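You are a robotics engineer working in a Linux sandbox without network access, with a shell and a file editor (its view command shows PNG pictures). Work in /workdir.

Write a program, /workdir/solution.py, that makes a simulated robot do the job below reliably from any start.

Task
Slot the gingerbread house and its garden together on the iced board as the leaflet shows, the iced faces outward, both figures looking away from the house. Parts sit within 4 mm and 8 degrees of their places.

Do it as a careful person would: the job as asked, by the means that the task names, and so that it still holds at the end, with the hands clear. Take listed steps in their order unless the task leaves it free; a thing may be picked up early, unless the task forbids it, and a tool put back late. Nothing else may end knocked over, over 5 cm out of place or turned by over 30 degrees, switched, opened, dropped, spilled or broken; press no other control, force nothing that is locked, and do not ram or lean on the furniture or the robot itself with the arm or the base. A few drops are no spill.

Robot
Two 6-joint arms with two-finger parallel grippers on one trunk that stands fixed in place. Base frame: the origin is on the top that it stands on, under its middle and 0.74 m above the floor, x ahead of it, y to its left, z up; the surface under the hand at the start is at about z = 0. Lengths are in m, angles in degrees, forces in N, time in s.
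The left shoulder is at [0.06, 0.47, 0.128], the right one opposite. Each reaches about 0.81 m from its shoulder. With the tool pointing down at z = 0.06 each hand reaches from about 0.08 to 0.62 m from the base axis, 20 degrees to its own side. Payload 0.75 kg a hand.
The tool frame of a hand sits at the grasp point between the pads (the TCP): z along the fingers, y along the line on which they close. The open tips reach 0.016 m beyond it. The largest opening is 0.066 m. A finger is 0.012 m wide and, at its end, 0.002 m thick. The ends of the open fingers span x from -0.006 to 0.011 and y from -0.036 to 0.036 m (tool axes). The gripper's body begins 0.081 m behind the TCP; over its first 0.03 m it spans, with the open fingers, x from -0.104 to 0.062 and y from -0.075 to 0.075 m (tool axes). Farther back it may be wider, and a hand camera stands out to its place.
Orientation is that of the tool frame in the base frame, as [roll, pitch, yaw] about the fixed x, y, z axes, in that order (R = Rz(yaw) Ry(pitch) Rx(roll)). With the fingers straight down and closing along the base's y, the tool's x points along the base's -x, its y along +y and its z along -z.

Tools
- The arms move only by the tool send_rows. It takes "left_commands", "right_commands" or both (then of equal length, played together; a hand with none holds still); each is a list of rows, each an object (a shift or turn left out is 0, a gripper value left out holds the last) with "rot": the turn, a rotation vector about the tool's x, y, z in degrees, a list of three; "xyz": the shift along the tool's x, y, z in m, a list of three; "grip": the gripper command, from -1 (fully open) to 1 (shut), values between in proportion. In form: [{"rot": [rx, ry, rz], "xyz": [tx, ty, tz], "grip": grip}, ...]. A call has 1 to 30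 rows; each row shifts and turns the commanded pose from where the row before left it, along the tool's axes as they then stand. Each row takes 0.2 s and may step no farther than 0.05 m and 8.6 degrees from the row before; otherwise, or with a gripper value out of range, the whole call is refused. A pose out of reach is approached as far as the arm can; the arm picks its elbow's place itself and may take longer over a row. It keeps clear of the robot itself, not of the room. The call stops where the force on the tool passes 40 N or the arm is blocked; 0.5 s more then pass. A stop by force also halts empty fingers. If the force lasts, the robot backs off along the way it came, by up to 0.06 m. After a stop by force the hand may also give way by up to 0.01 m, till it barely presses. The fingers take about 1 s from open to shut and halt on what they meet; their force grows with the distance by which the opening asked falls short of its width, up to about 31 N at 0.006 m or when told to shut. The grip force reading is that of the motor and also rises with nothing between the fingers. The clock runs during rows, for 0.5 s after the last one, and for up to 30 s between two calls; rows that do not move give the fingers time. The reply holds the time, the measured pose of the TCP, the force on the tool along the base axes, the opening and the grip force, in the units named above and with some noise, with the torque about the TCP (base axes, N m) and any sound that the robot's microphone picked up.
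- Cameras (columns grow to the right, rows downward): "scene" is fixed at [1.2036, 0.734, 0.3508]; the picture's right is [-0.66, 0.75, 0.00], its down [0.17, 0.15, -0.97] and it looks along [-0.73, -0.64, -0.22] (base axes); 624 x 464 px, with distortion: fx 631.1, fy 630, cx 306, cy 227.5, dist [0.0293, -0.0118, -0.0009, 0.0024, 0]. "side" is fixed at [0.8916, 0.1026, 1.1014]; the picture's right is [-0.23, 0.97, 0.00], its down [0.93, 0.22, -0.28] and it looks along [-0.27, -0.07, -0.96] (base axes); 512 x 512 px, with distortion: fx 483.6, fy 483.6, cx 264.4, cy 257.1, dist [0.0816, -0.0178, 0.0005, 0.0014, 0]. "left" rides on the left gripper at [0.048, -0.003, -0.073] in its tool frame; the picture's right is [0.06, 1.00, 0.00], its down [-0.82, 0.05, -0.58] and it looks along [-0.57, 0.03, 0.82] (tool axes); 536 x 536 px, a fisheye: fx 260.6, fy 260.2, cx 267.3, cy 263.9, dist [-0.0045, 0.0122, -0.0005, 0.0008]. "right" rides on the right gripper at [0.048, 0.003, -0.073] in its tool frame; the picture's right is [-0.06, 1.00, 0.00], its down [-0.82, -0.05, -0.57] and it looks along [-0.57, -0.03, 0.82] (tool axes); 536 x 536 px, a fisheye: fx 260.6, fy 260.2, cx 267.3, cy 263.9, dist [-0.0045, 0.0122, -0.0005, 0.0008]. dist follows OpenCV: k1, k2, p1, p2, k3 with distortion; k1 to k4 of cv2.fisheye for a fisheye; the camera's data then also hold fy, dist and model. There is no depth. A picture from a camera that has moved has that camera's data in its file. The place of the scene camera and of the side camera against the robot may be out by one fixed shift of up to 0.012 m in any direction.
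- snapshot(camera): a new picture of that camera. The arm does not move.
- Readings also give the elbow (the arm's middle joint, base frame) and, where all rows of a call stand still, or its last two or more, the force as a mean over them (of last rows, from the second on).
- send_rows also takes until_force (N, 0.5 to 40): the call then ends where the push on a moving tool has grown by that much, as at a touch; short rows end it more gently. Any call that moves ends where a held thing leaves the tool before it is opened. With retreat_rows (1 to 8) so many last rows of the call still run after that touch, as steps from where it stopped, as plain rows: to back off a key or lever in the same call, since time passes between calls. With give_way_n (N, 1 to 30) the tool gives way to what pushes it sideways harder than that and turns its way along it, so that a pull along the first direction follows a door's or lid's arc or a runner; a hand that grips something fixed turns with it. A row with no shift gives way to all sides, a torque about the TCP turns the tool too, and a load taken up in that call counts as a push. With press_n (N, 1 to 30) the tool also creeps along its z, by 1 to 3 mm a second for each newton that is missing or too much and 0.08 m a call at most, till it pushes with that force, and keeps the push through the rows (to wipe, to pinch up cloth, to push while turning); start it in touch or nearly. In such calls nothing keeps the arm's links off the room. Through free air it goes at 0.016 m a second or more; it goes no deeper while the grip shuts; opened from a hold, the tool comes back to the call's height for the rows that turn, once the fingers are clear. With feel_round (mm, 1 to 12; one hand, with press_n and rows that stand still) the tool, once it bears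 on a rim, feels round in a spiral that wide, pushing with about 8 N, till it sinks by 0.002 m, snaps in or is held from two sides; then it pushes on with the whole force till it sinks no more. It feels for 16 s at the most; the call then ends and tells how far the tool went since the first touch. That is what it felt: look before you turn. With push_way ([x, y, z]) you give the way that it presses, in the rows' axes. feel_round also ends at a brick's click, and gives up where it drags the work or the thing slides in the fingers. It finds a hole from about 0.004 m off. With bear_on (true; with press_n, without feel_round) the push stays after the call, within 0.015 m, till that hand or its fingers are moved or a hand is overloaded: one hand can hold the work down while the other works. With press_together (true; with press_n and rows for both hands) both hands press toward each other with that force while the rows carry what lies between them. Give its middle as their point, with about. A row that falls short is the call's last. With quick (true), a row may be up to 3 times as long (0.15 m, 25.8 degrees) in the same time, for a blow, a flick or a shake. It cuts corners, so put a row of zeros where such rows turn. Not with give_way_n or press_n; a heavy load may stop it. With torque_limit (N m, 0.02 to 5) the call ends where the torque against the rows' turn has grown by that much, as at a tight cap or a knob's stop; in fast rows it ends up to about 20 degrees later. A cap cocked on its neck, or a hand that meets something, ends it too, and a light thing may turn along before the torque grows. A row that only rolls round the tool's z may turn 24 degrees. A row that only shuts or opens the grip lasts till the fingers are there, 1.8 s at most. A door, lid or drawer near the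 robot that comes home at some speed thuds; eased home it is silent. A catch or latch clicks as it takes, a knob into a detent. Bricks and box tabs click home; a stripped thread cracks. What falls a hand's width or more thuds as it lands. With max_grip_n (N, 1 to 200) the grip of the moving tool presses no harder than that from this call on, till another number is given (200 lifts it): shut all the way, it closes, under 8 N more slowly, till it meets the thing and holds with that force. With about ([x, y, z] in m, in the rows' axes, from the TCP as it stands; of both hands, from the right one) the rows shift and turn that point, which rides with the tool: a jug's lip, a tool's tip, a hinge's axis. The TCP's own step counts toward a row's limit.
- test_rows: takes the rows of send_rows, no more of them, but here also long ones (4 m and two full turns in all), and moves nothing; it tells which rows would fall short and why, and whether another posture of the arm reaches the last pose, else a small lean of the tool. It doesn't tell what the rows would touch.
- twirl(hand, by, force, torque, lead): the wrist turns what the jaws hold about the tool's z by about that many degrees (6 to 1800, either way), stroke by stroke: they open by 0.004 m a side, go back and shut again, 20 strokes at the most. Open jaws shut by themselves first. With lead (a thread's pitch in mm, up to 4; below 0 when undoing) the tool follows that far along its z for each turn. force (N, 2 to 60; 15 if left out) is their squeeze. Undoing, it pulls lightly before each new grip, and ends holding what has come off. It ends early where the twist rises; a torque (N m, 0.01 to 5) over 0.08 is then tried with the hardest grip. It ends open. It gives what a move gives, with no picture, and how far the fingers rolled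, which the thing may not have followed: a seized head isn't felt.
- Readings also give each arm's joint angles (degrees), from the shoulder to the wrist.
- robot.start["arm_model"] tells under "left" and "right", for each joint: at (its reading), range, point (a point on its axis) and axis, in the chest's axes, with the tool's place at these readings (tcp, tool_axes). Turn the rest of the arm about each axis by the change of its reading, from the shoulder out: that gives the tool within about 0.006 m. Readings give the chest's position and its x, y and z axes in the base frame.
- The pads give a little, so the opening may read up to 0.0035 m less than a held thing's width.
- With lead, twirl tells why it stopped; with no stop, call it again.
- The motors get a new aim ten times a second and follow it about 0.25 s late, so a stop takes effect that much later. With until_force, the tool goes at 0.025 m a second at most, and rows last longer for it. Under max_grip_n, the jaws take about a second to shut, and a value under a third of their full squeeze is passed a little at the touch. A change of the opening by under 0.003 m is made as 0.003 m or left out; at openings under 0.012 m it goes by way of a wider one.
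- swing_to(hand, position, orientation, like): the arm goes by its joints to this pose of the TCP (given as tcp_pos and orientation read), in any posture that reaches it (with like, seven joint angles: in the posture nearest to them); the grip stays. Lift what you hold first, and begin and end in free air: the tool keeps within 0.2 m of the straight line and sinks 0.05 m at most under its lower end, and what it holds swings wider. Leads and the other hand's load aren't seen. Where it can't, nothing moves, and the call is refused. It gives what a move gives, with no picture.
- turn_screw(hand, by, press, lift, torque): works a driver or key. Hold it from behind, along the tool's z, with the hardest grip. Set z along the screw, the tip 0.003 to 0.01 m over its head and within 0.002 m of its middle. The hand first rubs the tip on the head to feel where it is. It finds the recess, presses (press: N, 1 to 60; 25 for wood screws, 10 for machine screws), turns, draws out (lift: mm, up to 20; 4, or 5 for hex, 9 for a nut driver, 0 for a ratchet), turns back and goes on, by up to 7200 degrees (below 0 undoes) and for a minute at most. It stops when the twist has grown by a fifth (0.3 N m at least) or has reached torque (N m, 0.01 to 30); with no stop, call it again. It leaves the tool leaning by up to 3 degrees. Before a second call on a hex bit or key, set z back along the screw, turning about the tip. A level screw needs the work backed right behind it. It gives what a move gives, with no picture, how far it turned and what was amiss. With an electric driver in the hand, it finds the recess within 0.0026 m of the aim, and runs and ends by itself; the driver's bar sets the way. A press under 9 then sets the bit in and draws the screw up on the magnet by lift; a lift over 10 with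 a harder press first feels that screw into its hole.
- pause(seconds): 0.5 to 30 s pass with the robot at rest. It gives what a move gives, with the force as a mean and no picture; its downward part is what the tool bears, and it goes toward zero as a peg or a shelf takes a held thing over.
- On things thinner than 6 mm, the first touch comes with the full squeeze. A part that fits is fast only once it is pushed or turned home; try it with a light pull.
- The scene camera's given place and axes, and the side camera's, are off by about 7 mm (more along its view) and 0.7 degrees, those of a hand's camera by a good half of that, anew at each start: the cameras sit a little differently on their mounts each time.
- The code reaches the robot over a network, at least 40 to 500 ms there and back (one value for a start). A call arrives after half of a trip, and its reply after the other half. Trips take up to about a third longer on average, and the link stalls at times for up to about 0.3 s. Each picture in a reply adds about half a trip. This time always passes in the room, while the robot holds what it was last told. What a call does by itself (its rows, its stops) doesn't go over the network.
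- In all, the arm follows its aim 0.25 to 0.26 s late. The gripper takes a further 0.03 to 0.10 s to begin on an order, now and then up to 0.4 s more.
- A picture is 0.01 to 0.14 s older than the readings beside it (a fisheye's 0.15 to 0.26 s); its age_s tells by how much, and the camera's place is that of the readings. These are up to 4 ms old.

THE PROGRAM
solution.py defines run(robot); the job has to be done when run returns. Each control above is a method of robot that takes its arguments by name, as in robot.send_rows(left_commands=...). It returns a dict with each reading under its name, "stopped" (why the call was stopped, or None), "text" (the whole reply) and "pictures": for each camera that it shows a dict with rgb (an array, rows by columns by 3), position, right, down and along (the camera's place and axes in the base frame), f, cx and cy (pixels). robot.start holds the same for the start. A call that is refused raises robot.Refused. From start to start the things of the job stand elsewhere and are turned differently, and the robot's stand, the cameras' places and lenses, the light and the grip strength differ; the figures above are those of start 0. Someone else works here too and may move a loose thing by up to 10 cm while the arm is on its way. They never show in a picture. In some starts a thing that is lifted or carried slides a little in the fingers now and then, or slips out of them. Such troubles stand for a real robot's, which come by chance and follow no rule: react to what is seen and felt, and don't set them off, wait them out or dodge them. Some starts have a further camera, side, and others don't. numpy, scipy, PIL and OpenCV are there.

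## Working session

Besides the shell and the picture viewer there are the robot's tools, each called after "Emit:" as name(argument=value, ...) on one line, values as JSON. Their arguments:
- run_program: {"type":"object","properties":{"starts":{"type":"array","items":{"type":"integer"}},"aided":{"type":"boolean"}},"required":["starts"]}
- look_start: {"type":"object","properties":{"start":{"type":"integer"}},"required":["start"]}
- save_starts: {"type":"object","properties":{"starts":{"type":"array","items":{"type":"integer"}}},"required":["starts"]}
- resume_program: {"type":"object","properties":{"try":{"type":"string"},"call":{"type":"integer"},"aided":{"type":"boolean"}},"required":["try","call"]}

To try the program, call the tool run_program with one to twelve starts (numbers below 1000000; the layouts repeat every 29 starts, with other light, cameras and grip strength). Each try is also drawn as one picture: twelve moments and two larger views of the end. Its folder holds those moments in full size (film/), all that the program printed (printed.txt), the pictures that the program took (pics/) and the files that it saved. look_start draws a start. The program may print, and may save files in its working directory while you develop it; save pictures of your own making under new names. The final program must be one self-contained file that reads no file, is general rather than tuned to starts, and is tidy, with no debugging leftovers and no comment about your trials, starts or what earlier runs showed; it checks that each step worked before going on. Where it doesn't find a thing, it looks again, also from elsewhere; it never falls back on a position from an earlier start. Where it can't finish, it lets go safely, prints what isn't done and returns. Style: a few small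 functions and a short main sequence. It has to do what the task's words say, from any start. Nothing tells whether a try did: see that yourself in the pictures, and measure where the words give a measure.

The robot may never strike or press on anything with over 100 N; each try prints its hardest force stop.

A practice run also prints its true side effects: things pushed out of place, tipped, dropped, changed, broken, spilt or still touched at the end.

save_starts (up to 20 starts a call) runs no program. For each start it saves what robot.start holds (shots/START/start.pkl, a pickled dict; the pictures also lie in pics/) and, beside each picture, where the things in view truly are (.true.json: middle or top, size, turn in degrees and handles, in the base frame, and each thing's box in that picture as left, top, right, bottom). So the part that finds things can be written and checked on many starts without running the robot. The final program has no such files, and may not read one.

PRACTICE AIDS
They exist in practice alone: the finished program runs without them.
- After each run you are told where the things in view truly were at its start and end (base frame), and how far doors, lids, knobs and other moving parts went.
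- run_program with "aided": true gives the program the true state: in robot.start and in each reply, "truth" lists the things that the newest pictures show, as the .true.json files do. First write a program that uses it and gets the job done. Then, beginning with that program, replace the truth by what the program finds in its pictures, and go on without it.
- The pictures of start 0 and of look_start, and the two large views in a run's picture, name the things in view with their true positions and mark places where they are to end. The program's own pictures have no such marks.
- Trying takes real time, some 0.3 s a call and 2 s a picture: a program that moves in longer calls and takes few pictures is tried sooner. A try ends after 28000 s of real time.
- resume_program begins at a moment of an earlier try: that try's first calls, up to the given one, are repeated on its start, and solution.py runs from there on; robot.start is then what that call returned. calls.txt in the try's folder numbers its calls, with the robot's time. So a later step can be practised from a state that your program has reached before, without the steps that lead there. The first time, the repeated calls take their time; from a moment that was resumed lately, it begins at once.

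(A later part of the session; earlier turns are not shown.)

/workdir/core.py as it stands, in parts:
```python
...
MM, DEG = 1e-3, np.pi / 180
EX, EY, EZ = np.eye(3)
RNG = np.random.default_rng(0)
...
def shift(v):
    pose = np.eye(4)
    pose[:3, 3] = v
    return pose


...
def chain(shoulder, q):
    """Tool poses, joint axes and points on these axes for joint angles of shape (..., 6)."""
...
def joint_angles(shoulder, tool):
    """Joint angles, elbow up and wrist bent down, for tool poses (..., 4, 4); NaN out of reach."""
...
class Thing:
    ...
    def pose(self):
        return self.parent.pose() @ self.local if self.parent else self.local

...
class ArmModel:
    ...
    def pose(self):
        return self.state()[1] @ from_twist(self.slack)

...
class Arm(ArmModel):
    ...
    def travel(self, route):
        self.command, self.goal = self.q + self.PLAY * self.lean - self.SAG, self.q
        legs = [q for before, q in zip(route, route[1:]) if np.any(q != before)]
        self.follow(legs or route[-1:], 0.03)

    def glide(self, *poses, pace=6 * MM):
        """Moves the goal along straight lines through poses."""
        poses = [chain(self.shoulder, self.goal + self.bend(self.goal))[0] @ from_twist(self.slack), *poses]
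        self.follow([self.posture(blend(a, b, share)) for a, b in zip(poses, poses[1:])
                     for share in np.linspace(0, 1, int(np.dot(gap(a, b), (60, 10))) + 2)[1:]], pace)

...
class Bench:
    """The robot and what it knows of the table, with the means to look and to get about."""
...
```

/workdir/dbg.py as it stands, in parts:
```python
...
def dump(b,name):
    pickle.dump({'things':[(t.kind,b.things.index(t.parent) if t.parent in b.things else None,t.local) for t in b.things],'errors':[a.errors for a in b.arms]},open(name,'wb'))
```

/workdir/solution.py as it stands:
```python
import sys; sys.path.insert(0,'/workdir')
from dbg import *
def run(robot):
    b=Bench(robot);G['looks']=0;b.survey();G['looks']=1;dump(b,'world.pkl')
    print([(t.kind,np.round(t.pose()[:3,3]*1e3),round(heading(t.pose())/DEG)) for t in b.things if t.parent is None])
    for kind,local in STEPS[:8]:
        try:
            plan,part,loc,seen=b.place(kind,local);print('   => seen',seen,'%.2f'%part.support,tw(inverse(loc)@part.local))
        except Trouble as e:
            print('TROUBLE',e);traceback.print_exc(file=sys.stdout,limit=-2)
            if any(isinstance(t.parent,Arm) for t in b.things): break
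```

View /workdir/runs/014_start3/look021.jpg

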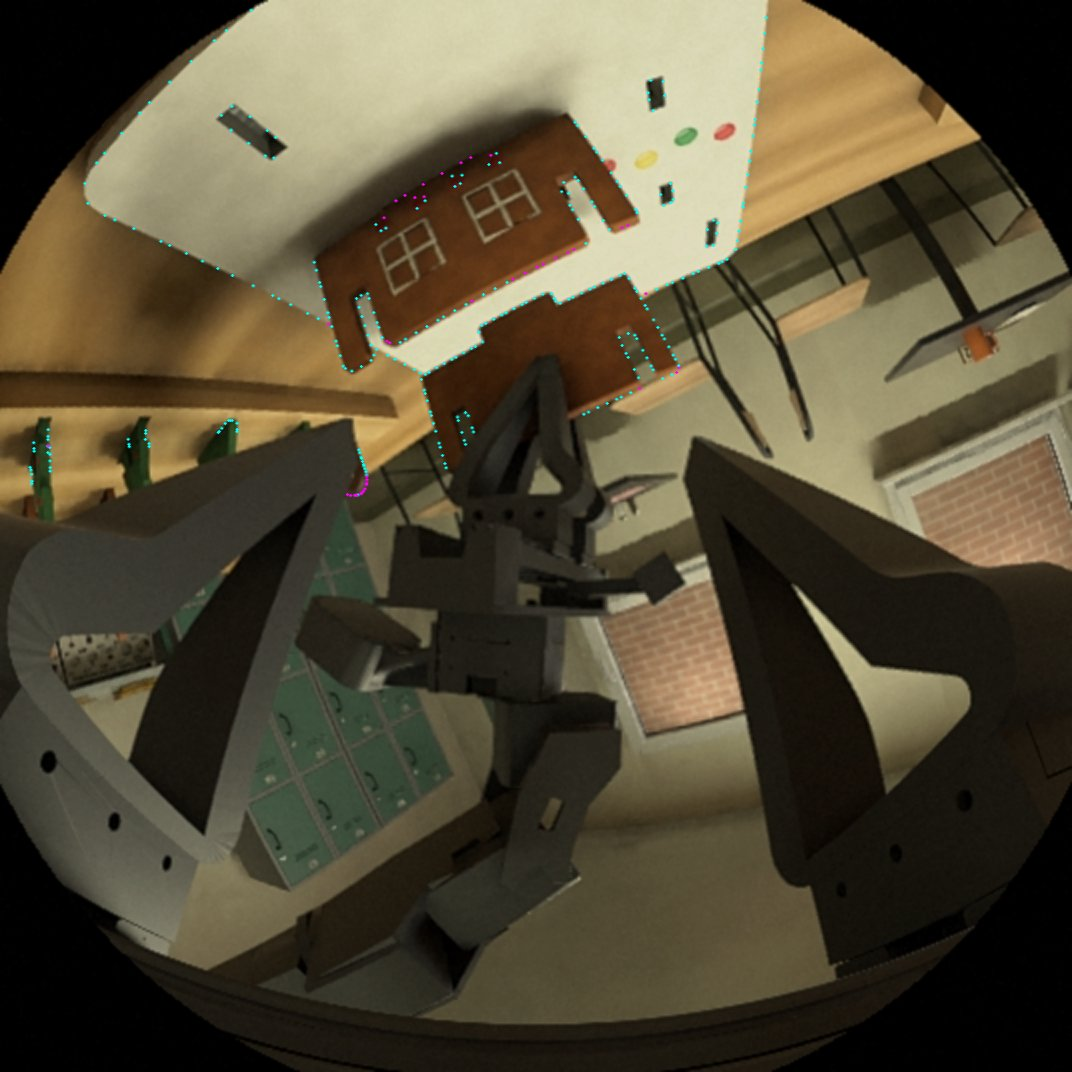

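```bash
cd /workdir; ls runs/010* runs/011* | head -30; cat runs/011*/solution.py | head -60; cat an10.py | head -40; sed -n 1,200p dev.py | grep -n "def \|class "
```

```text
runs/010_start0:
calls.txt
film
film.png
log.pkl
pics
printed.txt
solution.py

runs/011_start0:
calls.txt
film
film.png
log.pkl
pics
printed.txt
solution.py
import sys; sys.path.insert(0,'/workdir')
from dev import *
def run(robot):
    log=[];L=Arm(robot,'left',log);a=Arm(robot,'right',log)
    L.line(TT(L.cmd[:3,:3],[0.33,0.4,0.25]))
    q=np.array([45,35,60,15,70,30])*D;a.joint(q,hold=1);T0=a.cmd.copy()
    rad=np.array([1,1,0])/2**.5;tan=np.array([-1,1,0])/2**.5;up=np.array([0,0,1.])
    def mark(s): log.append(('mark',s))
    def probe():
        r=robot.test_rows(right_commands=[{'xyz':(a.cmd[:3,:3].T@rad*0.2).tolist()}]);print({k:v for k,v in r.items() if k!='pictures'})
    a.line(TT(p=up*0.04)@T0);a.line(T0);mark('cycles');probe()
    for i in range(6):
        a.line(TT(p=up*0.04)@T0,hold=5);a.line(T0,step=0.002,hold=5)
    probe();mark('one call')
    for i in range(6):
        a.send([TT(p=up*z*1e-3)@T0 for z in [20,40,40,40]+list(range(38,-1,-2))+[0]*5])
    probe();mark('fast')
    for i in range(6):
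        a.line(TT(p=up*0.04)@T0,hold=5);a.line(T0,hold=5)
    probe();mark('pause')
    for i in range(6):
        r=robot.pause(seconds=5);log.append(('move','right',a.cmd,{k:v for k,v in r.items() if k!='pictures'},{}))
    mark('zero')
    for i in range(6): a.send([a.cmd]*20)
    probe()
    pickle.dump(log,open('log.pkl','wb'))
from dev import *
import sys
log=pickle.load(open(sys.argv[1]+'/log.pkl','rb'))
n=0;B=Rz(45*D)
for e in log:
    if e[0]=='mark': print('---',e[1]);n+=1;continue
    if e[0]!='move' or n==0: continue
    h=e[1];r=e[3];M=rpose(r,h);q=ik(h,M,rq(r,h));qc=ik(h,e[2],q)
    if n==1: O=e[2][:3,3]
    print('%5.1f'%r['time_s'],'cmd',np.round((e[2][:3,3]-O)@B*1e3,1),'is',np.round((M[:3,3]-O)@B*1e3,1),'c-q',np.round((qc-q)/D,2))
6:def Rx(a): c,s=np.cos(a),np.sin(a); return np.array([[1,0,0],[0,c,-s],[0,s,c]])
7:def Ry(a): c,s=np.cos(a),np.sin(a); return np.array([[c,0,s],[0,1,0],[-s,0,c]])
8:def Rz(a): c,s=np.cos(a),np.sin(a); return np.array([[c,-s,0],[s,c,0],[0,0,1]])
9:def TT(R=np.eye(3),p=(0,0,0)):
11:def inv(T): return TT(T[:3,:3].T,-T[:3,:3].T@T[:3,3])
12:def unit(v): v=np.asarray(v,float); return v/np.linalg.norm(v)
13:def rv(R): return Rot.from_matrix(R).as_rotvec()
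14:def Rv(v): return Rot.from_rotvec(v).as_matrix()
18:def fk(h,q,full=False):
24:def jac(h,q):
26:def wrap(a): return (a+np.pi)%(2*np.pi)-np.pi
27:def iks(h,T):
38:def ik(h,T,near):
41:def rpose(r,h): return TT(Rot.from_euler('xyz',r[h+'_orientation'],degrees=True).as_matrix(),r[h+'_tcp_pos'])
42:def rq(r,h): return np.delete(np.array(r[h+'_joint angles'],float),2)*D*SG[h]
43:def campose(p):
45:def _cm(s):
48:def proj(p,X):
58:def rays(p,uv):
68:def ap(T,X): return np.asarray(X,float)@T[:3,:3].T+T[:3,3]
69:def loadpic(f):
71:def save(f,rgb): cv2.imwrite(f,np.ascontiguousarray(rgb[:,:,::-1]) if rgb.ndim==3 else rgb)
72:def rectify(p,Tco,u0,u1,v0,v1,res,ax=(0,2),off=0.):
76:def mosaic(ims,n):
81:def tool(p,z,y):
83:class Arm:
84:    def __init__(s,robot,h,log):
86:    def send(s,poses,grip=None,**kw):
97:    def line(s,B,step=0.03,ang=8,hold=0,**kw):
101:    def joint(s,B,hold=0,**kw):
111:    def grip(s,g,**kw): return s.send([s.cmd],grip=g,**kw)
112:    def snap(s,tag=''):
114:    def show(s,tag=''):
```

```bash
cd /workdir; cp solution.py sol_house.py; cat > solution.py <<'EOF'
import sys; sys.path.insert(0,'/workdir')
from core import *
import pickle
def run(robot):
    b=Bench(robot);log=[]
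    for arm in b.arms:
        arm.glide(shift(np.maximum((0.33, 0, 0.27) - arm.pose()[:3, 3], 0) * (1, 0, 1)) @ arm.pose(), pace=0.03);arm.travel([arm.q, arm.rest])
    a=b.right
    def send(tag,cs):
        a.send(cs);log.append((tag,np.array(cs),a.q.copy()))
    for n,q0 in enumerate((np.array([45,20,70,10,80,20])*DEG,np.array([42,42,40,15,90,20])*DEG)):
        a.travel([a.q,q0]);c=a.command.copy()
        d=np.array([.04,.22,.12,.06,.08,.08])*DEG
        for js in ((0,2),(1,3),(4,5)):
            m=np.isin(np.arange(6),js)
            for k in list(range(1,11))+list(range(9,-11,-1))+list(range(-9,1)): send(('stair',n,js),[c+d*k*m])
        P=np.array([.2,1.4,.7,.3,.4,.4])*DEG
        for var in range(3):
            for i in range(5):
                off=RNG.choice([-1,1],6)*P*1.6;send(('off',n,var),[c+off/2,c+off,c+off])
                if var==0: cs=[c+P*(-1)**k*(1-k/20) for k in range(21)]
                if var==1: cs=[c+P*(-1)**(k//2)*(1-(k//2)/10) for k in range(21)]
                if var==2: cs=[c+P*(-1)**(k//3)*(1-(k//3)/9) for k in range(28)]
                send(('dither',n,var),[c]+cs)
    pickle.dump(log,open('log.pkl','wb'))
EOF
cat > an15.py <<'EOF'
from core import *
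import pickle,sys
import matplotlib; matplotlib.use('Agg'); import matplotlib.pyplot as plt
np.set_printoptions(precision=2,suppress=True,linewidth=170)
log=pickle.load(open(sys.argv[1]+'/log.pkl','rb'))
f,ax=plt.subplots(2,6,figsize=(16,6))
for n in range(2):
    for js in ((0,2),(1,3),(4,5)):
        L=[e for e in log if e[0]==('stair',n,js)];c=np.array([e[1][-1] for e in L])/DEG;q=np.array([e[2] for e in L])/DEG
        for j in js: ax[n,j].plot(c[:,j]-c[-1,j],q[:,j]-c[-1,j],'.-');ax[n,j].grid()
plt.tight_layout();plt.savefig('w/stair.png',dpi=70)
for e in log:
    if e[0][0]=='dither': print(e[0],(e[2]-e[1][-1])/DEG)
EOF
python -c "import matplotlib; print(matplotlib.__version__)"
```

```text
Traceback (most recent call last):
  File "<string>", line 1, in <module>
    import matplotlib; print(matplotlib.__version__)
    ^^^^^^^^^^^^^^^^^
ModuleNotFoundError: No module named 'matplotlib'
```

Emit:
run_program(starts=[3])

```text
start 3: the program ran to its end; ended at 447 s after 306 calls; force stops 0; side effects: none; picture: runs/015_start3/film.png
truly, at the start (base frame, m): iced house board middle [0.473, 0.002, 0.009], turned 165.0 degrees; chocolate door middle [0.546, -0.223, 0.035], turned 90.0 degrees; door gable middle [0.38, -0.333, 0.058], turned 90.0 degrees; window gable middle [0.325, -0.333, 0.058], turned 90.0 degrees; gingerbread man middle [0.559, 0.274, 0.04], turned 82.0 degrees; sugar snowman middle [0.568, 0.343, 0.038], turned 82.0 degrees; gingerbread wall middle [0.435, -0.333, 0.043], turned 90.0 degrees; lower tree half middle [0.436, -0.218, 0.042], turned 90.0 degrees; upper tree half middle [0.381, -0.218, 0.047], turned 90.0 degrees; gingerbread fence middle [0.492, 0.303, 0.031], turned 82.0 degrees; gingerbread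 wall middle [0.49, -0.333, 0.043], turned 90.0 degrees; lower tree half middle [0.491, -0.218, 0.042], turned 90.0 degrees; upper tree half middle [0.326, -0.218, 0.047], turned 90.0 degrees; gingerbread fence middle [0.505, 0.402, 0.031], turned 82.0 degrees; gingerbread roof middle [0.42, 0.328, 0.05], turned 82.0 degrees; red lollipop middle [0.301, 0.259, 0.007], turned -173.0 degrees
truly, at the end (base frame, m): iced house board middle [0.473, 0.002, 0.009], turned 165.0 degrees; chocolate door middle [0.546, -0.223, 0.035], turned 90.0 degrees; door gable middle [0.38, -0.333, 0.058], turned 90.0 degrees; window gable middle [0.325, -0.333, 0.058], turned 90.0 degrees; gingerbread man middle [0.559, 0.274, 0.04], turned 82.0 degrees; sugar snowman middle [0.568, 0.343, 0.038], turned 82.0 degrees; gingerbread wall middle [0.435, -0.333, 0.043], turned 90.0 degrees; lower tree half middle [0.436, -0.218, 0.042], turned 90.0 degrees; upper tree half middle [0.381, -0.218, 0.047], turned 90.0 degrees; gingerbread fence middle [0.492, 0.303, 0.031], turned 82.0 degrees; gingerbread wall middle [0.49, -0.333, 0.043], turned 90.0 degrees; lower tree half middle [0.491, -0.218, 0.042], turned 90.0 degrees; upper tree half middle [0.326, -0.218, 0.047], turned 90.0 degrees; gingerbread fence middle [0.505, 0.402, 0.031], turned 82.0 degrees; gingerbread roof middle [0.42, 0.328, 0.05], turned 82.0 degrees; red lollipop middle [0.301, 0.259, 0.007], turned -173.0 degrees
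```

```bash
cd /workdir; cat > plot.py <<'EOF'
import numpy as np,cv2
def panel(series,w=300,h=260,title=''):
    im=np.full((h,w,3),255,np.uint8);X=np.concatenate([s[0] for s in series]);Y=np.concatenate([s[1] for s in series])
    x0,x1,y0,y1=X.min(),X.max(),Y.min(),Y.max()
    cols=[(200,0,0),(0,0,220),(0,150,0),(0,140,220),(160,0,160),(0,0,0)]
    for n,(x,y) in enumerate(series):
        p=np.c_[30+(np.array(x)-x0)/(x1-x0+1e-9)*(w-40),h-20-(np.array(y)-y0)/(y1-y0+1e-9)*(h-40)].astype(np.int32)
        cv2.polylines(im,[p],False,cols[n%6],1,cv2.LINE_AA)
        for q in p: cv2.circle(im,tuple(map(int,q)),2,cols[n%6],-1)
    cv2.putText(im,'%s x%.2f..%.2f y%.2f..%.2f'%(title,x0,x1,y0,y1),(4,12),0,.38,(0,0,0));return im
EOF
cat > an15.py <<'EOF'
from core import *
from plot import panel
import pickle,sys
np.set_printoptions(precision=2,suppress=True,linewidth=170)
log=pickle.load(open(sys.argv[1]+'/log.pkl','rb'));P={}
for n in range(2):
    for js in ((0,2),(1,3),(4,5)):
        L=[e for e in log if e[0]==('stair',n,js)];c=np.array([e[1][-1] for e in L])/DEG;q=np.array([e[2] for e in L])/DEG
        for j in js: P[n,j]=panel([(c[:,j]-c[-1,j],q[:,j]-c[-1,j])],260,240,'j%d'%j)
cv2.imwrite('w/stair.png',np.vstack([np.hstack([P[n,j] for j in range(6)]) for n in range(2)]))
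for e in log:
    if e[0][0]=='dither': print(e[0][1:],(e[2]-e[1][-1])/DEG)
EOF
python an15.py runs/015_start3
```

```text
(0, 0) [ 0.04  1.57 -0.33 -0.24  0.06  0.15]
(0, 0) [-0.03  0.82 -0.3  -0.37  0.49  0.26]
(0, 0) [-0.01  2.13 -0.54 -0.34  0.52  0.11]
(0, 0) [-0.07  1.91 -0.32 -0.42  0.39  0.34]
(0, 0) [ 0.    1.77 -0.37 -0.36  0.5   0.53]
(0, 1) [ 0.07  1.39 -0.62 -0.23  0.36  0.42]
(0, 1) [ 0.03  1.71 -0.74 -0.36  0.4   0.51]
(0, 1) [-0.01  1.58 -0.41 -0.23  0.19  0.32]
(0, 1) [ 0.06  1.45 -0.62 -0.4   0.15  0.39]
(0, 1) [ 0.06  1.6  -0.42 -0.12  0.46  0.35]
(0, 2) [ 0.12  1.69 -0.67 -0.36  0.35  0.5 ]
(0, 2) [ 0.12  1.43 -0.01 -0.23 -0.06  0.31]
(0, 2) [ 0.06  1.39 -0.37 -0.28  0.24  0.4 ]
(0, 2) [ 0.08  1.32 -0.54 -0.44  0.34  0.35]
(0, 2) [ 0.12  1.05 -0.11 -0.45  0.23  0.58]
(1, 0) [-0.09  0.49  1.05 -0.07 -0.35 -0.36]
(1, 0) [-0.19 -0.55  0.44 -0.02  0.15 -0.34]
(1, 0) [-0.08 -0.49  0.87 -0.02 -0.34 -0.47]
(1, 0) [-0.12 -0.6   1.97 -0.08 -0.89 -0.86]
(1, 0) [-0.14  0.73  1.23 -0.09 -0.53 -0.45]
(1, 1) [-0.13  0.22  1.18 -0.03 -0.45 -0.64]
(1, 1) [-0.22 -0.4   1.33 -0.02 -0.28 -0.69]
(1, 1) [-0.23 -0.12  1.97  0.11 -0.76 -0.6 ]
(1, 1) [-0.15 -0.25  1.64  0.07 -0.74 -0.52]
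(1, 1) [-0.11  0.25  1.68 -0.02 -0.87 -0.41]
(1, 2) [-0.21  0.15  1.21  0.19 -0.4  -0.58]
(1, 2) [-0.26 -0.02  2.32  0.1  -0.95 -0.79]
(1, 2) [-0.17 -0.19  0.83  0.05 -0.11 -0.68]
(1, 2) [-0.29 -0.75  1.81  0.06 -0.48 -0.6 ]
(1, 2) [-0.21  0.13  1.18 -0.04 -0.38 -0.59]
```

View /workdir/w/stair.png

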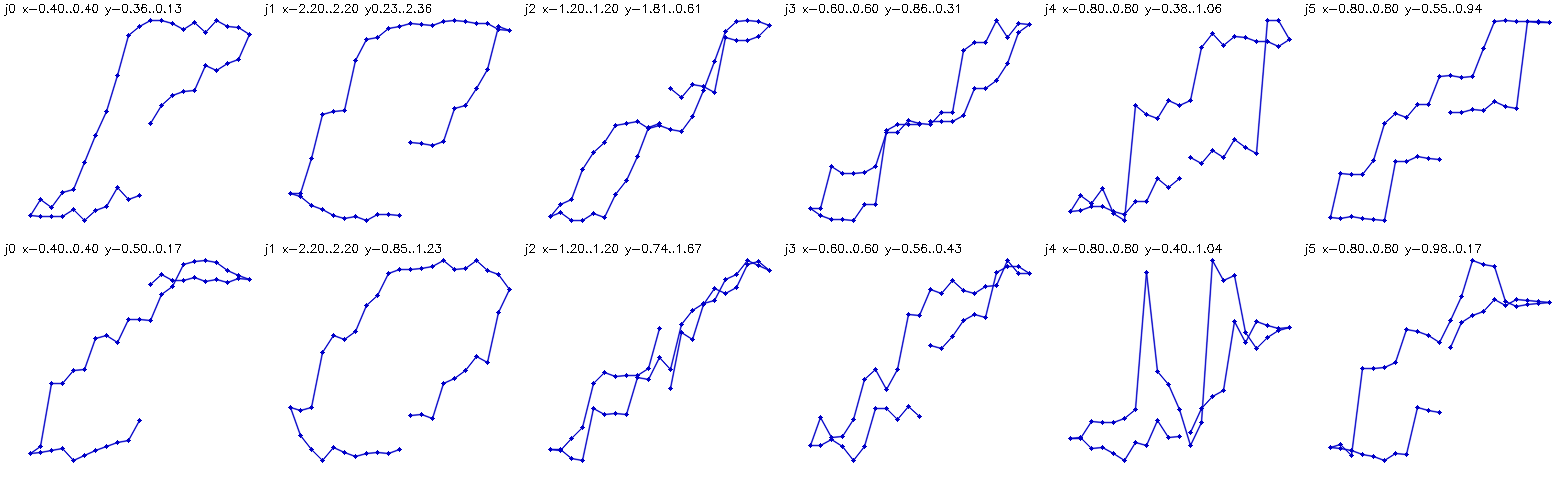

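```bash
cd /workdir; cat > an15b.py <<'EOF'
from core import *
import pickle,sys
np.set_printoptions(precision=2,suppress=True,linewidth=170)
log=pickle.load(open(sys.argv[1]+'/log.pkl','rb'));S=np.array([.06,-.47,.128])
L=[e for e in log if e[0]==('stair',1,(4,5))]
c0=L[-1][1][-1]
for e in L:
    T=chain(S,e[2])[0];C=chain(S,e[1][-1])[0]
    print('%.2f'%((e[1][-1]-c0)[4]/DEG),(e[2]-c0)/DEG,(T[:3,3]-C[:3,3])/MM)
EOF
python an15b.py runs/015_start3
```

```text
0.08 [-0.16 -0.82  0.92 -0.3  -0.2  -0.34] [ 0.45 -3.13  2.86]
0.16 [-0.17 -0.77  0.76 -0.28 -0.03 -0.19] [ 0.55 -3.04  3.2 ]
0.24 [-0.15 -0.7   0.6  -0.28  0.06 -0.15] [ 0.76 -2.66  3.45]
0.32 [-0.15 -0.67  0.52 -0.28  0.1  -0.13] [ 0.96 -2.37  3.6 ]
0.40 [-0.13 -0.66  0.52 -0.2   0.6  -0.06] [-0.44 -2.99  3.34]
0.48 [-0.11 -0.77  0.69 -0.24  0.45 -0.1 ] [-0.23 -2.81  3.58]
0.56 [-0.13 -0.66  0.52 -0.2   0.6  -0.06] [-0.03 -2.62  3.43]
0.64 [-0.13 -0.67  0.55 -0.2   0.57 -0.07] [ 0.18 -2.44  3.37]
0.72 [-0.13 -0.67  0.58 -0.2   0.55 -0.08] [ 0.38 -2.25  3.32]
0.80 [-0.14 -0.54  0.76 -0.2   0.56 -0.08] [ 0.39 -2.37  1.06]
0.72 [-0.14 -0.55  0.79 -0.2   0.53 -0.08] [ 0.18 -2.55  0.92]
0.64 [-0.13 -0.59  0.87 -0.2   0.49 -0.09] [-0.12 -2.74  0.77]
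0.56 [-0.12 -0.64  0.91 -0.24  0.41 -0.1 ] [-0.23 -2.82  1.03]
0.48 [-0.12 -0.56  0.71 -0.24  0.52 -0.07] [-0.33 -2.91  1.28]
0.40 [-0.13 -0.52  0.   -0.22  0.93  0.13] [-0.24 -2.89  4.64]
0.32 [-0.1  -0.56 -0.02 -0.26  0.89  0.14] [-0.44 -2.87  5.1 ]
0.24 [-0.11 -0.47 -0.26 -0.25  1.04  0.17] [-0.44 -3.06  5.45]
0.16 [-0.14 -0.51  0.87  0.02 -0.13 -0.04] [-0.15 -1.94  0.3 ]
0.08 [-0.13 -0.58  1.05 -0.   -0.29 -0.18] [-0.35 -2.03  0.06]
0.00 [-0.1  -0.54  0.72 -0.1  -0.03 -0.31] [-0.56 -2.31  1.21]
-0.08 [-0.12 -0.56  0.43 -0.04  0.14 -0.27] [-0.76 -2.39  2.96]
-0.16 [-0.12 -0.49  0.27 -0.04  0.24 -0.24] [-0.87 -2.48  3.12]
-0.24 [-0.08 -0.11 -1.09 -0.1   0.95 -0.24] [-0.37 -1.86  6.57]
-0.32 [-0.1  -0.1  -0.1  -0.12 -0.03 -0.42] [ 0.42 -1.55  1.32]
-0.40 [-0.11 -0.14  0.01 -0.11 -0.1  -0.45] [ 0.22 -1.83  1.07]
-0.48 [-0.11 -0.15  0.05 -0.11 -0.12 -0.46] [ 0.01 -2.01  0.92]
-0.56 [-0.11 -0.15  0.05 -0.11 -0.12 -0.46] [-0.19 -2.19  0.88]
-0.64 [-0.12 -0.15  0.01  0.13 -0.12 -0.96] [-0.9  -1.78  1.23]
-0.72 [-0.1  -0.24 -0.08  0.02 -0.24 -0.89] [-0.5  -1.76  2.58]
-0.80 [-0.12 -0.19 -0.13  0.02 -0.24 -0.91] [-0.51 -1.94  2.33]
-0.72 [-0.13 -0.17 -0.15  0.02 -0.24 -0.91] [-0.2  -1.76  2.28]
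-0.64 [-0.12 -0.21 -0.03  0.02 -0.31 -0.93] [-0.1  -1.58  2.13]
-0.56 [-0.14 -0.19 -0.06  0.02 -0.31 -0.95] [ 0.31 -1.49  2.08]
-0.48 [-0.14 -0.2   0.01  0.02 -0.35 -0.96] [ 0.51 -1.31  1.92]
-0.40 [-0.15 -0.24  0.09  0.03 -0.4  -0.98] [ 0.72 -1.23  1.87]
-0.32 [-0.15 -0.15 -0.03  0.06 -0.27 -0.95] [ 0.82 -1.05  1.72]
-0.24 [-0.15 -0.2   0.04  0.06 -0.29 -0.95] [ 0.93 -0.96  1.87]
-0.16 [-0.14 -0.09 -0.1  -0.01 -0.11 -0.68] [ 1.03 -0.98  1.42]
-0.08 [-0.12 -0.13  0.07 -0.02 -0.24 -0.7 ] [ 1.14 -0.69  0.96]
0.00 [-0.15 -0.17  0.74 -0.01 -0.23 -0.71] [ 0.24 -1.81 -2.39]
```

```bash
cd /workdir; cat > solution.py <<'EOF'
import sys; sys.path.insert(0,'/workdir')
from core import *
import pickle
class Spy:
    def __init__(s,r): s.r=r;s.start=r.start;s.last=None
    def send_rows(s,**k): s.last=s.r.send_rows(**k);return s.last
def run(robot):
    robot=Spy(robot);b=Bench(robot);log=[]
    for arm in b.arms:
        arm.glide(shift(np.maximum((0.33, 0, 0.27) - arm.pose()[:3, 3], 0) * (1, 0, 1)) @ arm.pose(), pace=0.03);arm.travel([arm.q, arm.rest])
    a=b.right
    def send(tag,cs):
        a.send(cs+cs[-1:]*3);log.append((tag,np.array(cs),a.q.copy(),{k:v for k,v in robot.last.items() if k!='pictures'}))
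    for n,q0 in enumerate((np.array([42,42,40,15,90,20])*DEG,np.array([45,20,70,10,80,20])*DEG)):
        a.travel([a.q,q0]);c=a.command.copy()
        for k in range(4): send(('still',n),[c])
        for k in range(1,21): send(('tiny',n),[c+np.array([0,0,0,0,0,.01])*DEG*k])
        c=a.command.copy()
        for k in list(range(1,11))+list(range(9,-11,-1)): send(('j4',n),[c+np.array([0,0,0,0,.08,0])*DEG*k])
        T=chain(a.shoulder,a.command)[0]
        for k in list(range(1,16))+list(range(14,-1,-1)): send(('z',n),[joint_angles(a.shoulder,shift(-EZ*k*2*MM)@T)])
    pickle.dump(log,open('log.pkl','wb'))
    print(robot.last['text'])
EOF
cat > an16.py <<'EOF'
from core import *
import pickle,sys
np.set_printoptions(precision=2,suppress=True,linewidth=170,floatmode='fixed')
log=pickle.load(open(sys.argv[1]+'/log.pkl','rb'));S=np.array([.06,-.47,.128])
def tau(e):
    T,ax,pt=chain(S,e[2]);F=np.array(e[3]['right_contact_force']);M=np.array(e[3]['right_torque'])
    return np.cross(ax,T[:3,3]-pt)@F+ax@M
if __name__=='__main__':
  for e in log:
    if e[0][1]==int(sys.argv[2]) and e[0][0] in sys.argv[3:]: print(e[0][0],'c-q',(e[1][-1]-e[2])/DEG,'tau',tau(e))
EOF
```

```text
(no output)
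```

Emit:
run_program(starts=[3])

```text
start 3: the program ran to its end; ended at 271 s after 174 calls; force stops 0; side effects: none; picture: runs/016_start3/film.png
truly, at the start (base frame, m): iced house board middle [0.473, 0.002, 0.009], turned 165.0 degrees; chocolate door middle [0.546, -0.223, 0.035], turned 90.0 degrees; door gable middle [0.38, -0.333, 0.058], turned 90.0 degrees; window gable middle [0.325, -0.333, 0.058], turned 90.0 degrees; gingerbread man middle [0.559, 0.274, 0.04], turned 82.0 degrees; sugar snowman middle [0.568, 0.343, 0.038], turned 82.0 degrees; gingerbread wall middle [0.435, -0.333, 0.043], turned 90.0 degrees; lower tree half middle [0.436, -0.218, 0.042], turned 90.0 degrees; upper tree half middle [0.381, -0.218, 0.047], turned 90.0 degrees; gingerbread fence middle [0.492, 0.303, 0.031], turned 82.0 degrees; gingerbread wall middle [0.49, -0.333, 0.043], turned 90.0 degrees; lower tree half middle [0.491, -0.218, 0.042], turned 90.0 degrees; upper tree half middle [0.326, -0.218, 0.047], turned 90.0 degrees; gingerbread fence middle [0.505, 0.402, 0.031], turned 82.0 degrees; gingerbread roof middle [0.42, 0.328, 0.05], turned 82.0 degrees; red lollipop middle [0.301, 0.259, 0.007], turned -173.0 degrees
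truly, at the end (base frame, m): iced house board middle [0.473, 0.002, 0.009], turned 165.0 degrees; chocolate door middle [0.546, -0.223, 0.035], turned 90.0 degrees; door gable middle [0.38, -0.333, 0.058], turned 90.0 degrees; window gable middle [0.325, -0.333, 0.058], turned 90.0 degrees; gingerbread man middle [0.559, 0.274, 0.04], turned 82.0 degrees; sugar snowman middle [0.568, 0.343, 0.038], turned 82.0 degrees; gingerbread wall middle [0.435, -0.333, 0.043], turned 90.0 degrees; lower tree half middle [0.436, -0.218, 0.042], turned 90.0 degrees; upper tree half middle [0.381, -0.218, 0.047], turned 90.0 degrees; gingerbread fence middle [0.492, 0.303, 0.031], turned 82.0 degrees; gingerbread wall middle [0.49, -0.333, 0.043], turned 90.0 degrees; lower tree half middle [0.491, -0.218, 0.042], turned 90.0 degrees; upper tree half middle [0.326, -0.218, 0.047], turned 90.0 degrees; gingerbread fence middle [0.505, 0.402, 0.031], turned 82.0 degrees; gingerbread roof middle [0.42, 0.328, 0.05], turned 82.0 degrees; red lollipop middle [0.301, 0.259, 0.007], turned -173.0 degrees
time_s: 270.9
left_tcp_pos: [0.38, 0.3707, 0.2722]
left_orientation: [-179.3, 2.4, -179.9]
left_contact_force: [1.0, 0.3, -1.1]
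left_mean force: [-0.15, 0.0, 0.09]
left_torque: [-0.02, 0.02, -0.02]
left_width: 0.0659
left_finger_force: 0.1
left_joint angles: [17.3, -5.8, 0.0, 88.3, 0.0, 95.0, 17.3]
left_elbow: [0.0879, 0.4611, 0.433]
right_tcp_pos: [0.3861, -0.0968, 0.21]
right_orientation: [166.4, 8.5, -156.7]
right_contact_force: [-7.7, -8.4, -8.2]
right_mean force: [-7.98, -7.88, -8.07]
right_torque: [0.3, -0.18, -0.01]
right_width: 0.0659
right_finger_force: 0.0
right_joint angles: [45.0, 18.3, 0.0, 70.3, 9.7, 78.8, 19.8]
right_elbow: [0.1661, -0.363, 0.394]
right joints allow a turn about the tool's z of: [150.0, -190.0]
chest position: [0.0002, 0.0001, 0.1279]
chest axes: [[1.0, 0.0, 0.0], [0.0, 1.0, 0.0], [0.0, 0.0, 1.0]]
```

```bash
cd /workdir; python an16.py runs/016_start3 0 still tiny j4 | sed 's/  */ /g'
```

```text
still c-q [ 0.39 -0.56 0.35 0.17 -0.62 0.03] tau [ 0.84 3.16 5.92 -0.43 5.36 0.01]
still c-q [ 0.36 -0.55 0.35 0.21 -0.52 0.03] tau [ 0.63 1.98 4.91 -0.35 4.89 -0.01]
still c-q [ 0.31 -0.65 0.54 0.21 -0.60 -0.03] tau [ 0.58 2.54 4.48 -0.30 3.98 -0.00]
still c-q [ 0.33 -0.56 0.38 0.15 -0.40 0.03] tau [ 0.72 1.44 3.75 -0.21 3.77 -0.05]
tiny c-q [ 0.29 -0.67 0.53 0.21 -0.32 -0.07] tau [ 0.18 -1.19 -0.73 0.10 -0.01 -0.02]
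tiny c-q [ 0.28 -0.68 0.49 0.19 -0.30 0.03] tau [ 0.01 -1.42 -0.64 0.05 0.22 0.00]
tiny c-q [ 0.31 -0.69 0.50 0.15 -0.39 0.04] tau [-0.26 -1.01 -0.28 -0.08 0.40 -0.04]
tiny c-q [ 0.29 -0.68 0.46 0.16 -0.36 0.05] tau [ 0.07 0.64 1.72 -0.22 1.70 -0.04]
tiny c-q [ 0.26 -0.76 0.94 0.13 -0.53 -0.02] tau [ 0.31 2.42 4.45 -0.42 3.82 -0.02]
tiny c-q [ 0.26 -0.77 0.93 0.13 -0.50 -0.01] tau [ 0.37 0.12 1.06 -0.02 1.25 -0.04]
tiny c-q [ 0.25 -0.92 1.20 0.14 -0.61 -0.04] tau [ 1.23 3.69 6.61 -0.35 5.62 -0.01]
tiny c-q [ 0.26 -1.01 1.44 0.13 -0.77 -0.06] tau [ 0.84 3.59 5.88 -0.39 4.83 -0.03]
tiny c-q [ 0.25 -1.05 1.53 0.13 -0.81 -0.07] tau [ 1.40 2.75 5.25 -0.13 4.58 0.00]
tiny c-q [ 0.24 -1.06 1.52 0.14 -0.78 -0.06] tau [-0.55 -1.43 -1.10 -0.10 -0.37 -0.03]
tiny c-q [ 0.24 -1.08 1.53 0.14 -0.78 -0.05] tau [ 0.56 1.49 3.60 -0.20 3.41 -0.06]
tiny c-q [ 0.23 -1.10 1.55 0.14 -0.78 -0.05] tau [-0.29 -0.29 0.64 -0.14 0.97 -0.02]
tiny c-q [ 0.23 -1.19 1.68 0.10 -0.91 -0.08] tau [ 0.19 -1.05 -0.00 0.10 0.68 0.01]
tiny c-q [ 0.24 -1.19 1.61 0.10 -0.83 -0.04] tau [ 0.25 -0.71 -0.41 0.11 -0.01 0.00]
tiny c-q [ 0.23 -1.13 0.90 0.12 -0.49 -0.06] tau [-0.53 -3.28 -3.91 0.23 -2.51 0.01]
tiny c-q [ 0.23 -1.20 0.96 0.08 -0.57 -0.08] tau [-0.59 -2.54 -3.14 0.16 -2.06 0.00]
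tiny c-q [ 0.22 -1.15 0.81 0.08 -0.47 -0.05] tau [-0.83 -2.40 -2.67 0.04 -1.59 -0.01]
tiny c-q [ 0.19 -1.19 0.86 0.18 -0.51 -0.07] tau [-0.54 -1.51 -2.03 0.06 -1.38 0.01]
tiny c-q [ 0.19 -1.27 0.95 0.15 -0.61 -0.09] tau [-0.74 -1.45 -1.88 -0.06 -1.27 -0.00]
tiny c-q [ 0.19 -1.27 0.88 0.15 -0.53 -0.07] tau [-0.52 -0.44 -1.03 -0.12 -0.88 -0.03]
j4 c-q [ 0.20 -1.10 0.34 0.15 -0.10 0.04] tau [-0.29 -1.82 -2.73 0.31 -2.05 -0.01]
j4 c-q [ 0.19 -1.07 0.28 0.15 0.01 0.04] tau [ 0.13 1.72 2.02 -0.11 1.31 -0.00]
j4 c-q [ 0.19 -1.07 0.28 0.15 0.09 0.04] tau [-0.20 -0.27 -0.62 0.04 -0.61 0.01]
j4 c-q [ 0.17 -1.28 1.75 0.24 -1.08 -0.30] tau [ 1.37 3.56 6.50 -0.21 5.62 -0.05]
j4 c-q [ 0.17 -1.33 1.81 0.23 -1.03 -0.21] tau [-0.69 -2.22 -2.36 0.01 -1.35 -0.00]
j4 c-q [ 0.18 -1.41 1.90 0.19 -1.05 -0.24] tau [-0.24 -1.14 -0.31 -0.00 0.37 0.01]
j4 c-q [ 0.18 -1.27 1.48 0.17 -0.77 -0.28] tau [-1.11 -2.95 -3.66 0.01 -2.47 -0.02]
j4 c-q [ 0.19 -1.21 1.30 0.17 -0.57 -0.24] tau [-0.20 -2.19 -2.93 0.25 -2.07 0.01]
j4 c-q [ 0.20 -1.22 0.67 0.13 -0.27 -0.19] tau [ 0.15 -1.31 -1.70 0.20 -1.28 -0.01]
j4 c-q [ 0.17 -1.26 0.75 0.23 -0.26 -0.23] tau [-0.20 -1.12 -1.36 0.11 -0.98 0.02]
j4 c-q [ 0.18 -1.29 1.17 0.21 -0.74 -0.22] tau [ 1.14 3.83 6.04 -0.33 4.80 -0.00]
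j4 c-q [ 0.20 -1.37 1.38 0.21 -0.95 -0.24] tau [ 1.44 3.12 5.03 -0.05 4.05 0.01]
j4 c-q [ 0.21 -1.27 1.29 0.15 -0.93 -0.20] tau [ 0.93 2.06 4.08 -0.16 3.65 -0.03]
j4 c-q [ 0.19 -1.34 1.44 0.25 -1.10 -0.24] tau [ 0.02 0.37 0.81 0.00 0.88 -0.00]
j4 c-q [ 0.18 -1.36 1.46 0.25 -1.18 -0.25] tau [0.14 0.61 1.01 0.03 0.96 0.00]
j4 c-q [ 0.17 -1.29 1.32 0.28 -1.10 -0.21] tau [0.29 0.85 1.52 0.01 1.42 0.01]
j4 c-q [ 0.17 -1.28 1.28 0.28 -1.16 -0.21] tau [-0.36 -0.13 0.81 -0.10 1.16 -0.00]
j4 c-q [ 0.16 -1.34 1.39 0.28 -1.29 -0.22] tau [ 0.22 0.45 1.22 0.06 1.31 -0.00]
j4 c-q [ 0.17 -1.39 1.96 0.31 -1.24 -0.27] tau [-0.78 -2.52 -2.66 0.12 -1.54 -0.00]
j4 c-q [ 0.19 -1.49 2.08 0.27 -1.43 -0.29] tau [-0.65 -2.22 -2.19 0.12 -1.20 0.02]
j4 c-q [ 0.18 -1.51 2.10 0.28 -1.50 -0.30] tau [0.87 1.67 3.25 0.05 2.97 0.05]
j4 c-q [ 0.17 -1.54 2.15 0.28 -1.60 -0.31] tau [0.54 0.98 2.47 0.01 2.45 0.04]
j4 c-q [ 0.18 -1.50 1.36 0.14 -0.77 -0.18] tau [-0.37 -3.14 -4.11 0.27 -2.89 0.01]
j4 c-q [ 0.15 -1.41 1.17 0.27 -0.69 -0.15] tau [-0.43 -0.10 -0.37 -0.03 -0.32 -0.01]
j4 c-q [ 0.17 -1.40 1.17 0.18 -0.75 -0.13] tau [ 1.04 3.76 5.69 -0.23 4.46 -0.02]
j4 c-q [ 0.16 -1.52 1.46 0.18 -1.00 -0.18] tau [ 0.85 3.24 5.02 -0.19 4.01 -0.03]
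j4 c-q [ 0.16 -1.48 1.41 0.21 -0.97 -0.15] tau [ 0.58 2.69 4.30 -0.20 3.49 -0.05]
j4 c-q [ 0.14 -1.51 2.15 0.22 -1.44 -0.26] tau [ 1.05 4.15 6.48 -0.29 5.25 -0.04]
j4 c-q [ 0.14 -1.59 2.33 0.22 -1.62 -0.29] tau [ 0.91 3.19 5.42 -0.23 4.58 -0.05]
j4 c-q [ 0.12 -1.46 2.26 0.26 -1.66 -0.30] tau [ 1.50 3.20 6.18 -0.02 5.51 -0.03]
```

```bash
cd /workdir; cat > solution.py <<'EOF'
import sys; sys.path.insert(0,'/workdir')
from core import *
import pickle
np.set_printoptions(precision=1,suppress=True,linewidth=170)
def run(robot):
    b=Bench(robot);log=[]
    for arm in b.arms:
        arm.glide(shift(np.maximum((0.33, 0, 0.27) - arm.pose()[:3, 3], 0) * (1, 0, 1)) @ arm.pose(), pace=0.03);arm.travel([arm.q, arm.rest])
    a=b.right;Z={'xyz':[0,0,0]}
    a.travel([a.q,np.array([42,42,40,15,90,20])*DEG]);T=chain(a.shoulder,np.array([42,42,40,15,90,20])*DEG)[0]
    R=lambda s:{'rot':[0,0,.01*s]}
    V={'still':lambda s:robot.send_rows(right_commands=[Z]*2),
       'roll':lambda s:robot.send_rows(right_commands=[R(s)]),
       'roll10':lambda s:robot.send_rows(right_commands=[R(1),R(-1)]*5),
       'roll1e-4':lambda s:robot.send_rows(right_commands=[R(s*.01)]),
       'z':lambda s:robot.send_rows(right_commands=[{'xyz':[0,0,s*3e-4]}]),
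       'until':lambda s:robot.send_rows(right_commands=[R(s)],until_force=40),
       'quick':lambda s:robot.send_rows(right_commands=[R(s)],quick=True),
       'about':lambda s:robot.send_rows(right_commands=[R(s)],about=[0,0,.01]),
       'give':lambda s:robot.send_rows(right_commands=[R(s)],give_way_n=30),
       'swing':lambda s:robot.swing_to(hand='right',position=T[:3,3].tolist(),orientation=Rotation.from_matrix(T[:3,:3]).as_euler('xyz',degrees=True).tolist())}
    for k,f in V.items():
        o=[]
        for i in range(20):
            try: r=f((-1)**i)
            except robot.Refused as e: print(k,e);break
            o.append(np.r_[np.array(r['right_tcp_pos'])*1e3,np.dot(r['right_contact_force'],[.74,.67,0]),r['right_joint angles'][3],r['time_s']])
            if r['stopped']: print(k,r['stopped'])
        if o:
            o=np.array(o);print(k,'elbow',o[:,4]);print('   F',np.round(o[:,3]).astype(int),'dt %.2f'%np.diff(o[:,5]).mean())
EOF
```

```text
(no output)
```

Emit:
run_program(starts=[3])

```text
start 3: the program ran to its end; ended at 239 s after 205 calls; force stops 0; side effects: none; picture: runs/017_start3/film.png
truly, at the start (base frame, m): iced house board middle [0.473, 0.002, 0.009], turned 165.0 degrees; chocolate door middle [0.546, -0.223, 0.035], turned 90.0 degrees; door gable middle [0.38, -0.333, 0.058], turned 90.0 degrees; window gable middle [0.325, -0.333, 0.058], turned 90.0 degrees; gingerbread man middle [0.559, 0.274, 0.04], turned 82.0 degrees; sugar snowman middle [0.568, 0.343, 0.038], turned 82.0 degrees; gingerbread wall middle [0.435, -0.333, 0.043], turned 90.0 degrees; lower tree half middle [0.436, -0.218, 0.042], turned 90.0 degrees; upper tree half middle [0.381, -0.218, 0.047], turned 90.0 degrees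; gingerbread fence middle [0.492, 0.303, 0.031], turned 82.0 degrees; gingerbread wall middle [0.49, -0.333, 0.043], turned 90.0 degrees; lower tree half middle [0.491, -0.218, 0.042], turned 90.0 degrees; upper tree half middle [0.326, -0.218, 0.047], turned 90.0 degrees; gingerbread fence middle [0.505, 0.402, 0.031], turned 82.0 degrees; gingerbread roof middle [0.42, 0.328, 0.05], turned 82.0 degrees; red lollipop middle [0.301, 0.259, 0.007], turned -173.0 degrees
truly, at the end (base frame, m): iced house board middle [0.473, 0.002, 0.009], turned 165.0 degrees; chocolate door middle [0.546, -0.223, 0.035], turned 90.0 degrees; door gable middle [0.38, -0.333, 0.058], turned 90.0 degrees; window gable middle [0.325, -0.333, 0.058], turned 90.0 degrees; gingerbread man middle [0.559, 0.274, 0.04], turned 82.0 degrees; sugar snowman middle [0.568, 0.343, 0.038], turned 82.0 degrees; gingerbread wall middle [0.435, -0.333, 0.043], turned 90.0 degrees; lower tree half middle [0.436, -0.218, 0.042], turned 90.0 degrees; upper tree half middle [0.381, -0.218, 0.047], turned 90.0 degrees; gingerbread fence middle [0.492, 0.303, 0.031], turned 82.0 degrees; gingerbread wall middle [0.49, -0.333, 0.043], turned 90.0 degrees; lower tree half middle [0.491, -0.218, 0.042], turned 90.0 degrees; upper tree half middle [0.326, -0.218, 0.047], turned 90.0 degrees; gingerbread fence middle [0.505, 0.402, 0.031], turned 82.0 degrees; gingerbread roof middle [0.42, 0.328, 0.05], turned 82.0 degrees; red lollipop middle [0.301, 0.259, 0.007], turned -173.0 degrees
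still elbow [37.7 37.7 37.6 37.6 37.5 37.5 37.5 37.4 37.4 37.4 37.4 37.4 37.3 37.3 37.3 37.3 37.3 37.3 37.3 37.3]
   F [-26 -23 -21 -20 -17 -17 -15 -14 -13 -12 -11 -10  -9  -9  -9  -7  -8  -7  -7  -7] dt 1.13
roll elbow [37.3 37.3 37.3 37.3 37.3 37.1 37.  37.  36.9 36.9 36.9 37.  37.  36.9 36.8 36.7 36.7 36.6 36.6 36.7]
   F [ -7  -7  -6  -6  -6 -28 -27 -24 -24   7   4   4   4 -27 -26 -26 -23 -21   6   5] dt 0.92
roll10 elbow [36.7 36.8 36.8 37.4 37.2 37.1 37.1 37.1 37.1 37.  37.  37.  37.  37.1 37.  36.9 36.9 36.9 36.9 36.8]
   F [  3   0   1 -18 -25 -12  -3   7  -9 -20  -3  -3   8   7  -3  11  -6 -18   6   3] dt 2.72
roll1e-4 elbow [36.8 36.8 36.8 36.9 36.9 36.9 36.9 36.9 36.9 36.9 36.9 36.9 36.9 36.9 36.9 36.9 36.9 36.9 36.9 36.9]
   F [ 3  2  2  1  1  1  1  0  1  0 -1  0  0  0  0  0  0  0 -1 -1] dt 0.93
z elbow [36.9 36.9 36.9 37.  36.8 36.7 36.7 36.7 36.8 36.8 36.9 36.9 36.9 36.9 36.9 36.9 36.9 37.  37.1 37.1]
   F [-12  12  13  11 -24 -23  17  15  13  12  12  10  -3  -2  -2  -2   9  19   9   8] dt 0.94
until elbow [37.1 37.1 37.1 37.2 37.2 37.2 37.2 37.2 37.1 37.1 37.1 37.1 37.1 37.1 37.  37.  37.  37.  37.  37.1]
   F [  7   6   6   6   6   5  -3  -8 -14 -13   5   3   4   3 -24 -22  15  12   9   7] dt 0.95
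quick elbow [37.1 37.1 37.1 37.1 37.1 37.1 37.1 37.1 37.1 37.1 37.1 37.1 37.2 36.9 36.8 36.8 36.8 36.8 36.8 36.8]
   F [  7   5   5   4   4   4   4   4 -11 -10   6  11  12 -24 -23  -2  10   9   9   7] dt 0.93
about elbow [36.9 36.9 36.9 36.9 36.9 36.8 36.8 36.8 36.7 36.8 36.8 36.9 36.9 36.9 36.9 36.9 36.9 36.9 36.9 36.9]
   F [ 16  14  -6  -6 -20 -17 -16 -14 -13  17  15   5   4   4   3   3   2   2   2   3] dt 0.93
give elbow [36.9 36.9 36.9 36.9 36.9 36.9 36.8 36.8 36.7 36.7 36.7 36.7 36.6 36.6 36.6 36.6 36.6 36.6 36.6 36.5]
   F [  1   2   1 -11 -17 -16 -13 -13 -12 -10 -10  -9  -8  -8  -7  -7  -6  -5  -5  -4] dt 0.95
swing elbow [40.2 40.2 40.2 40.1 40.1 40.1 40.  40.  40.  40.  40.  40.  39.9 39.9 39.9 39.9 39.9 39.9 39.9 39.9]
   F [ 21 -13 -11 -11  -9  -9  -8  -7  -7  -5  -6  -6  -4  -4  -3  -2  -3  -4  -1  -3] dt 0.94
```

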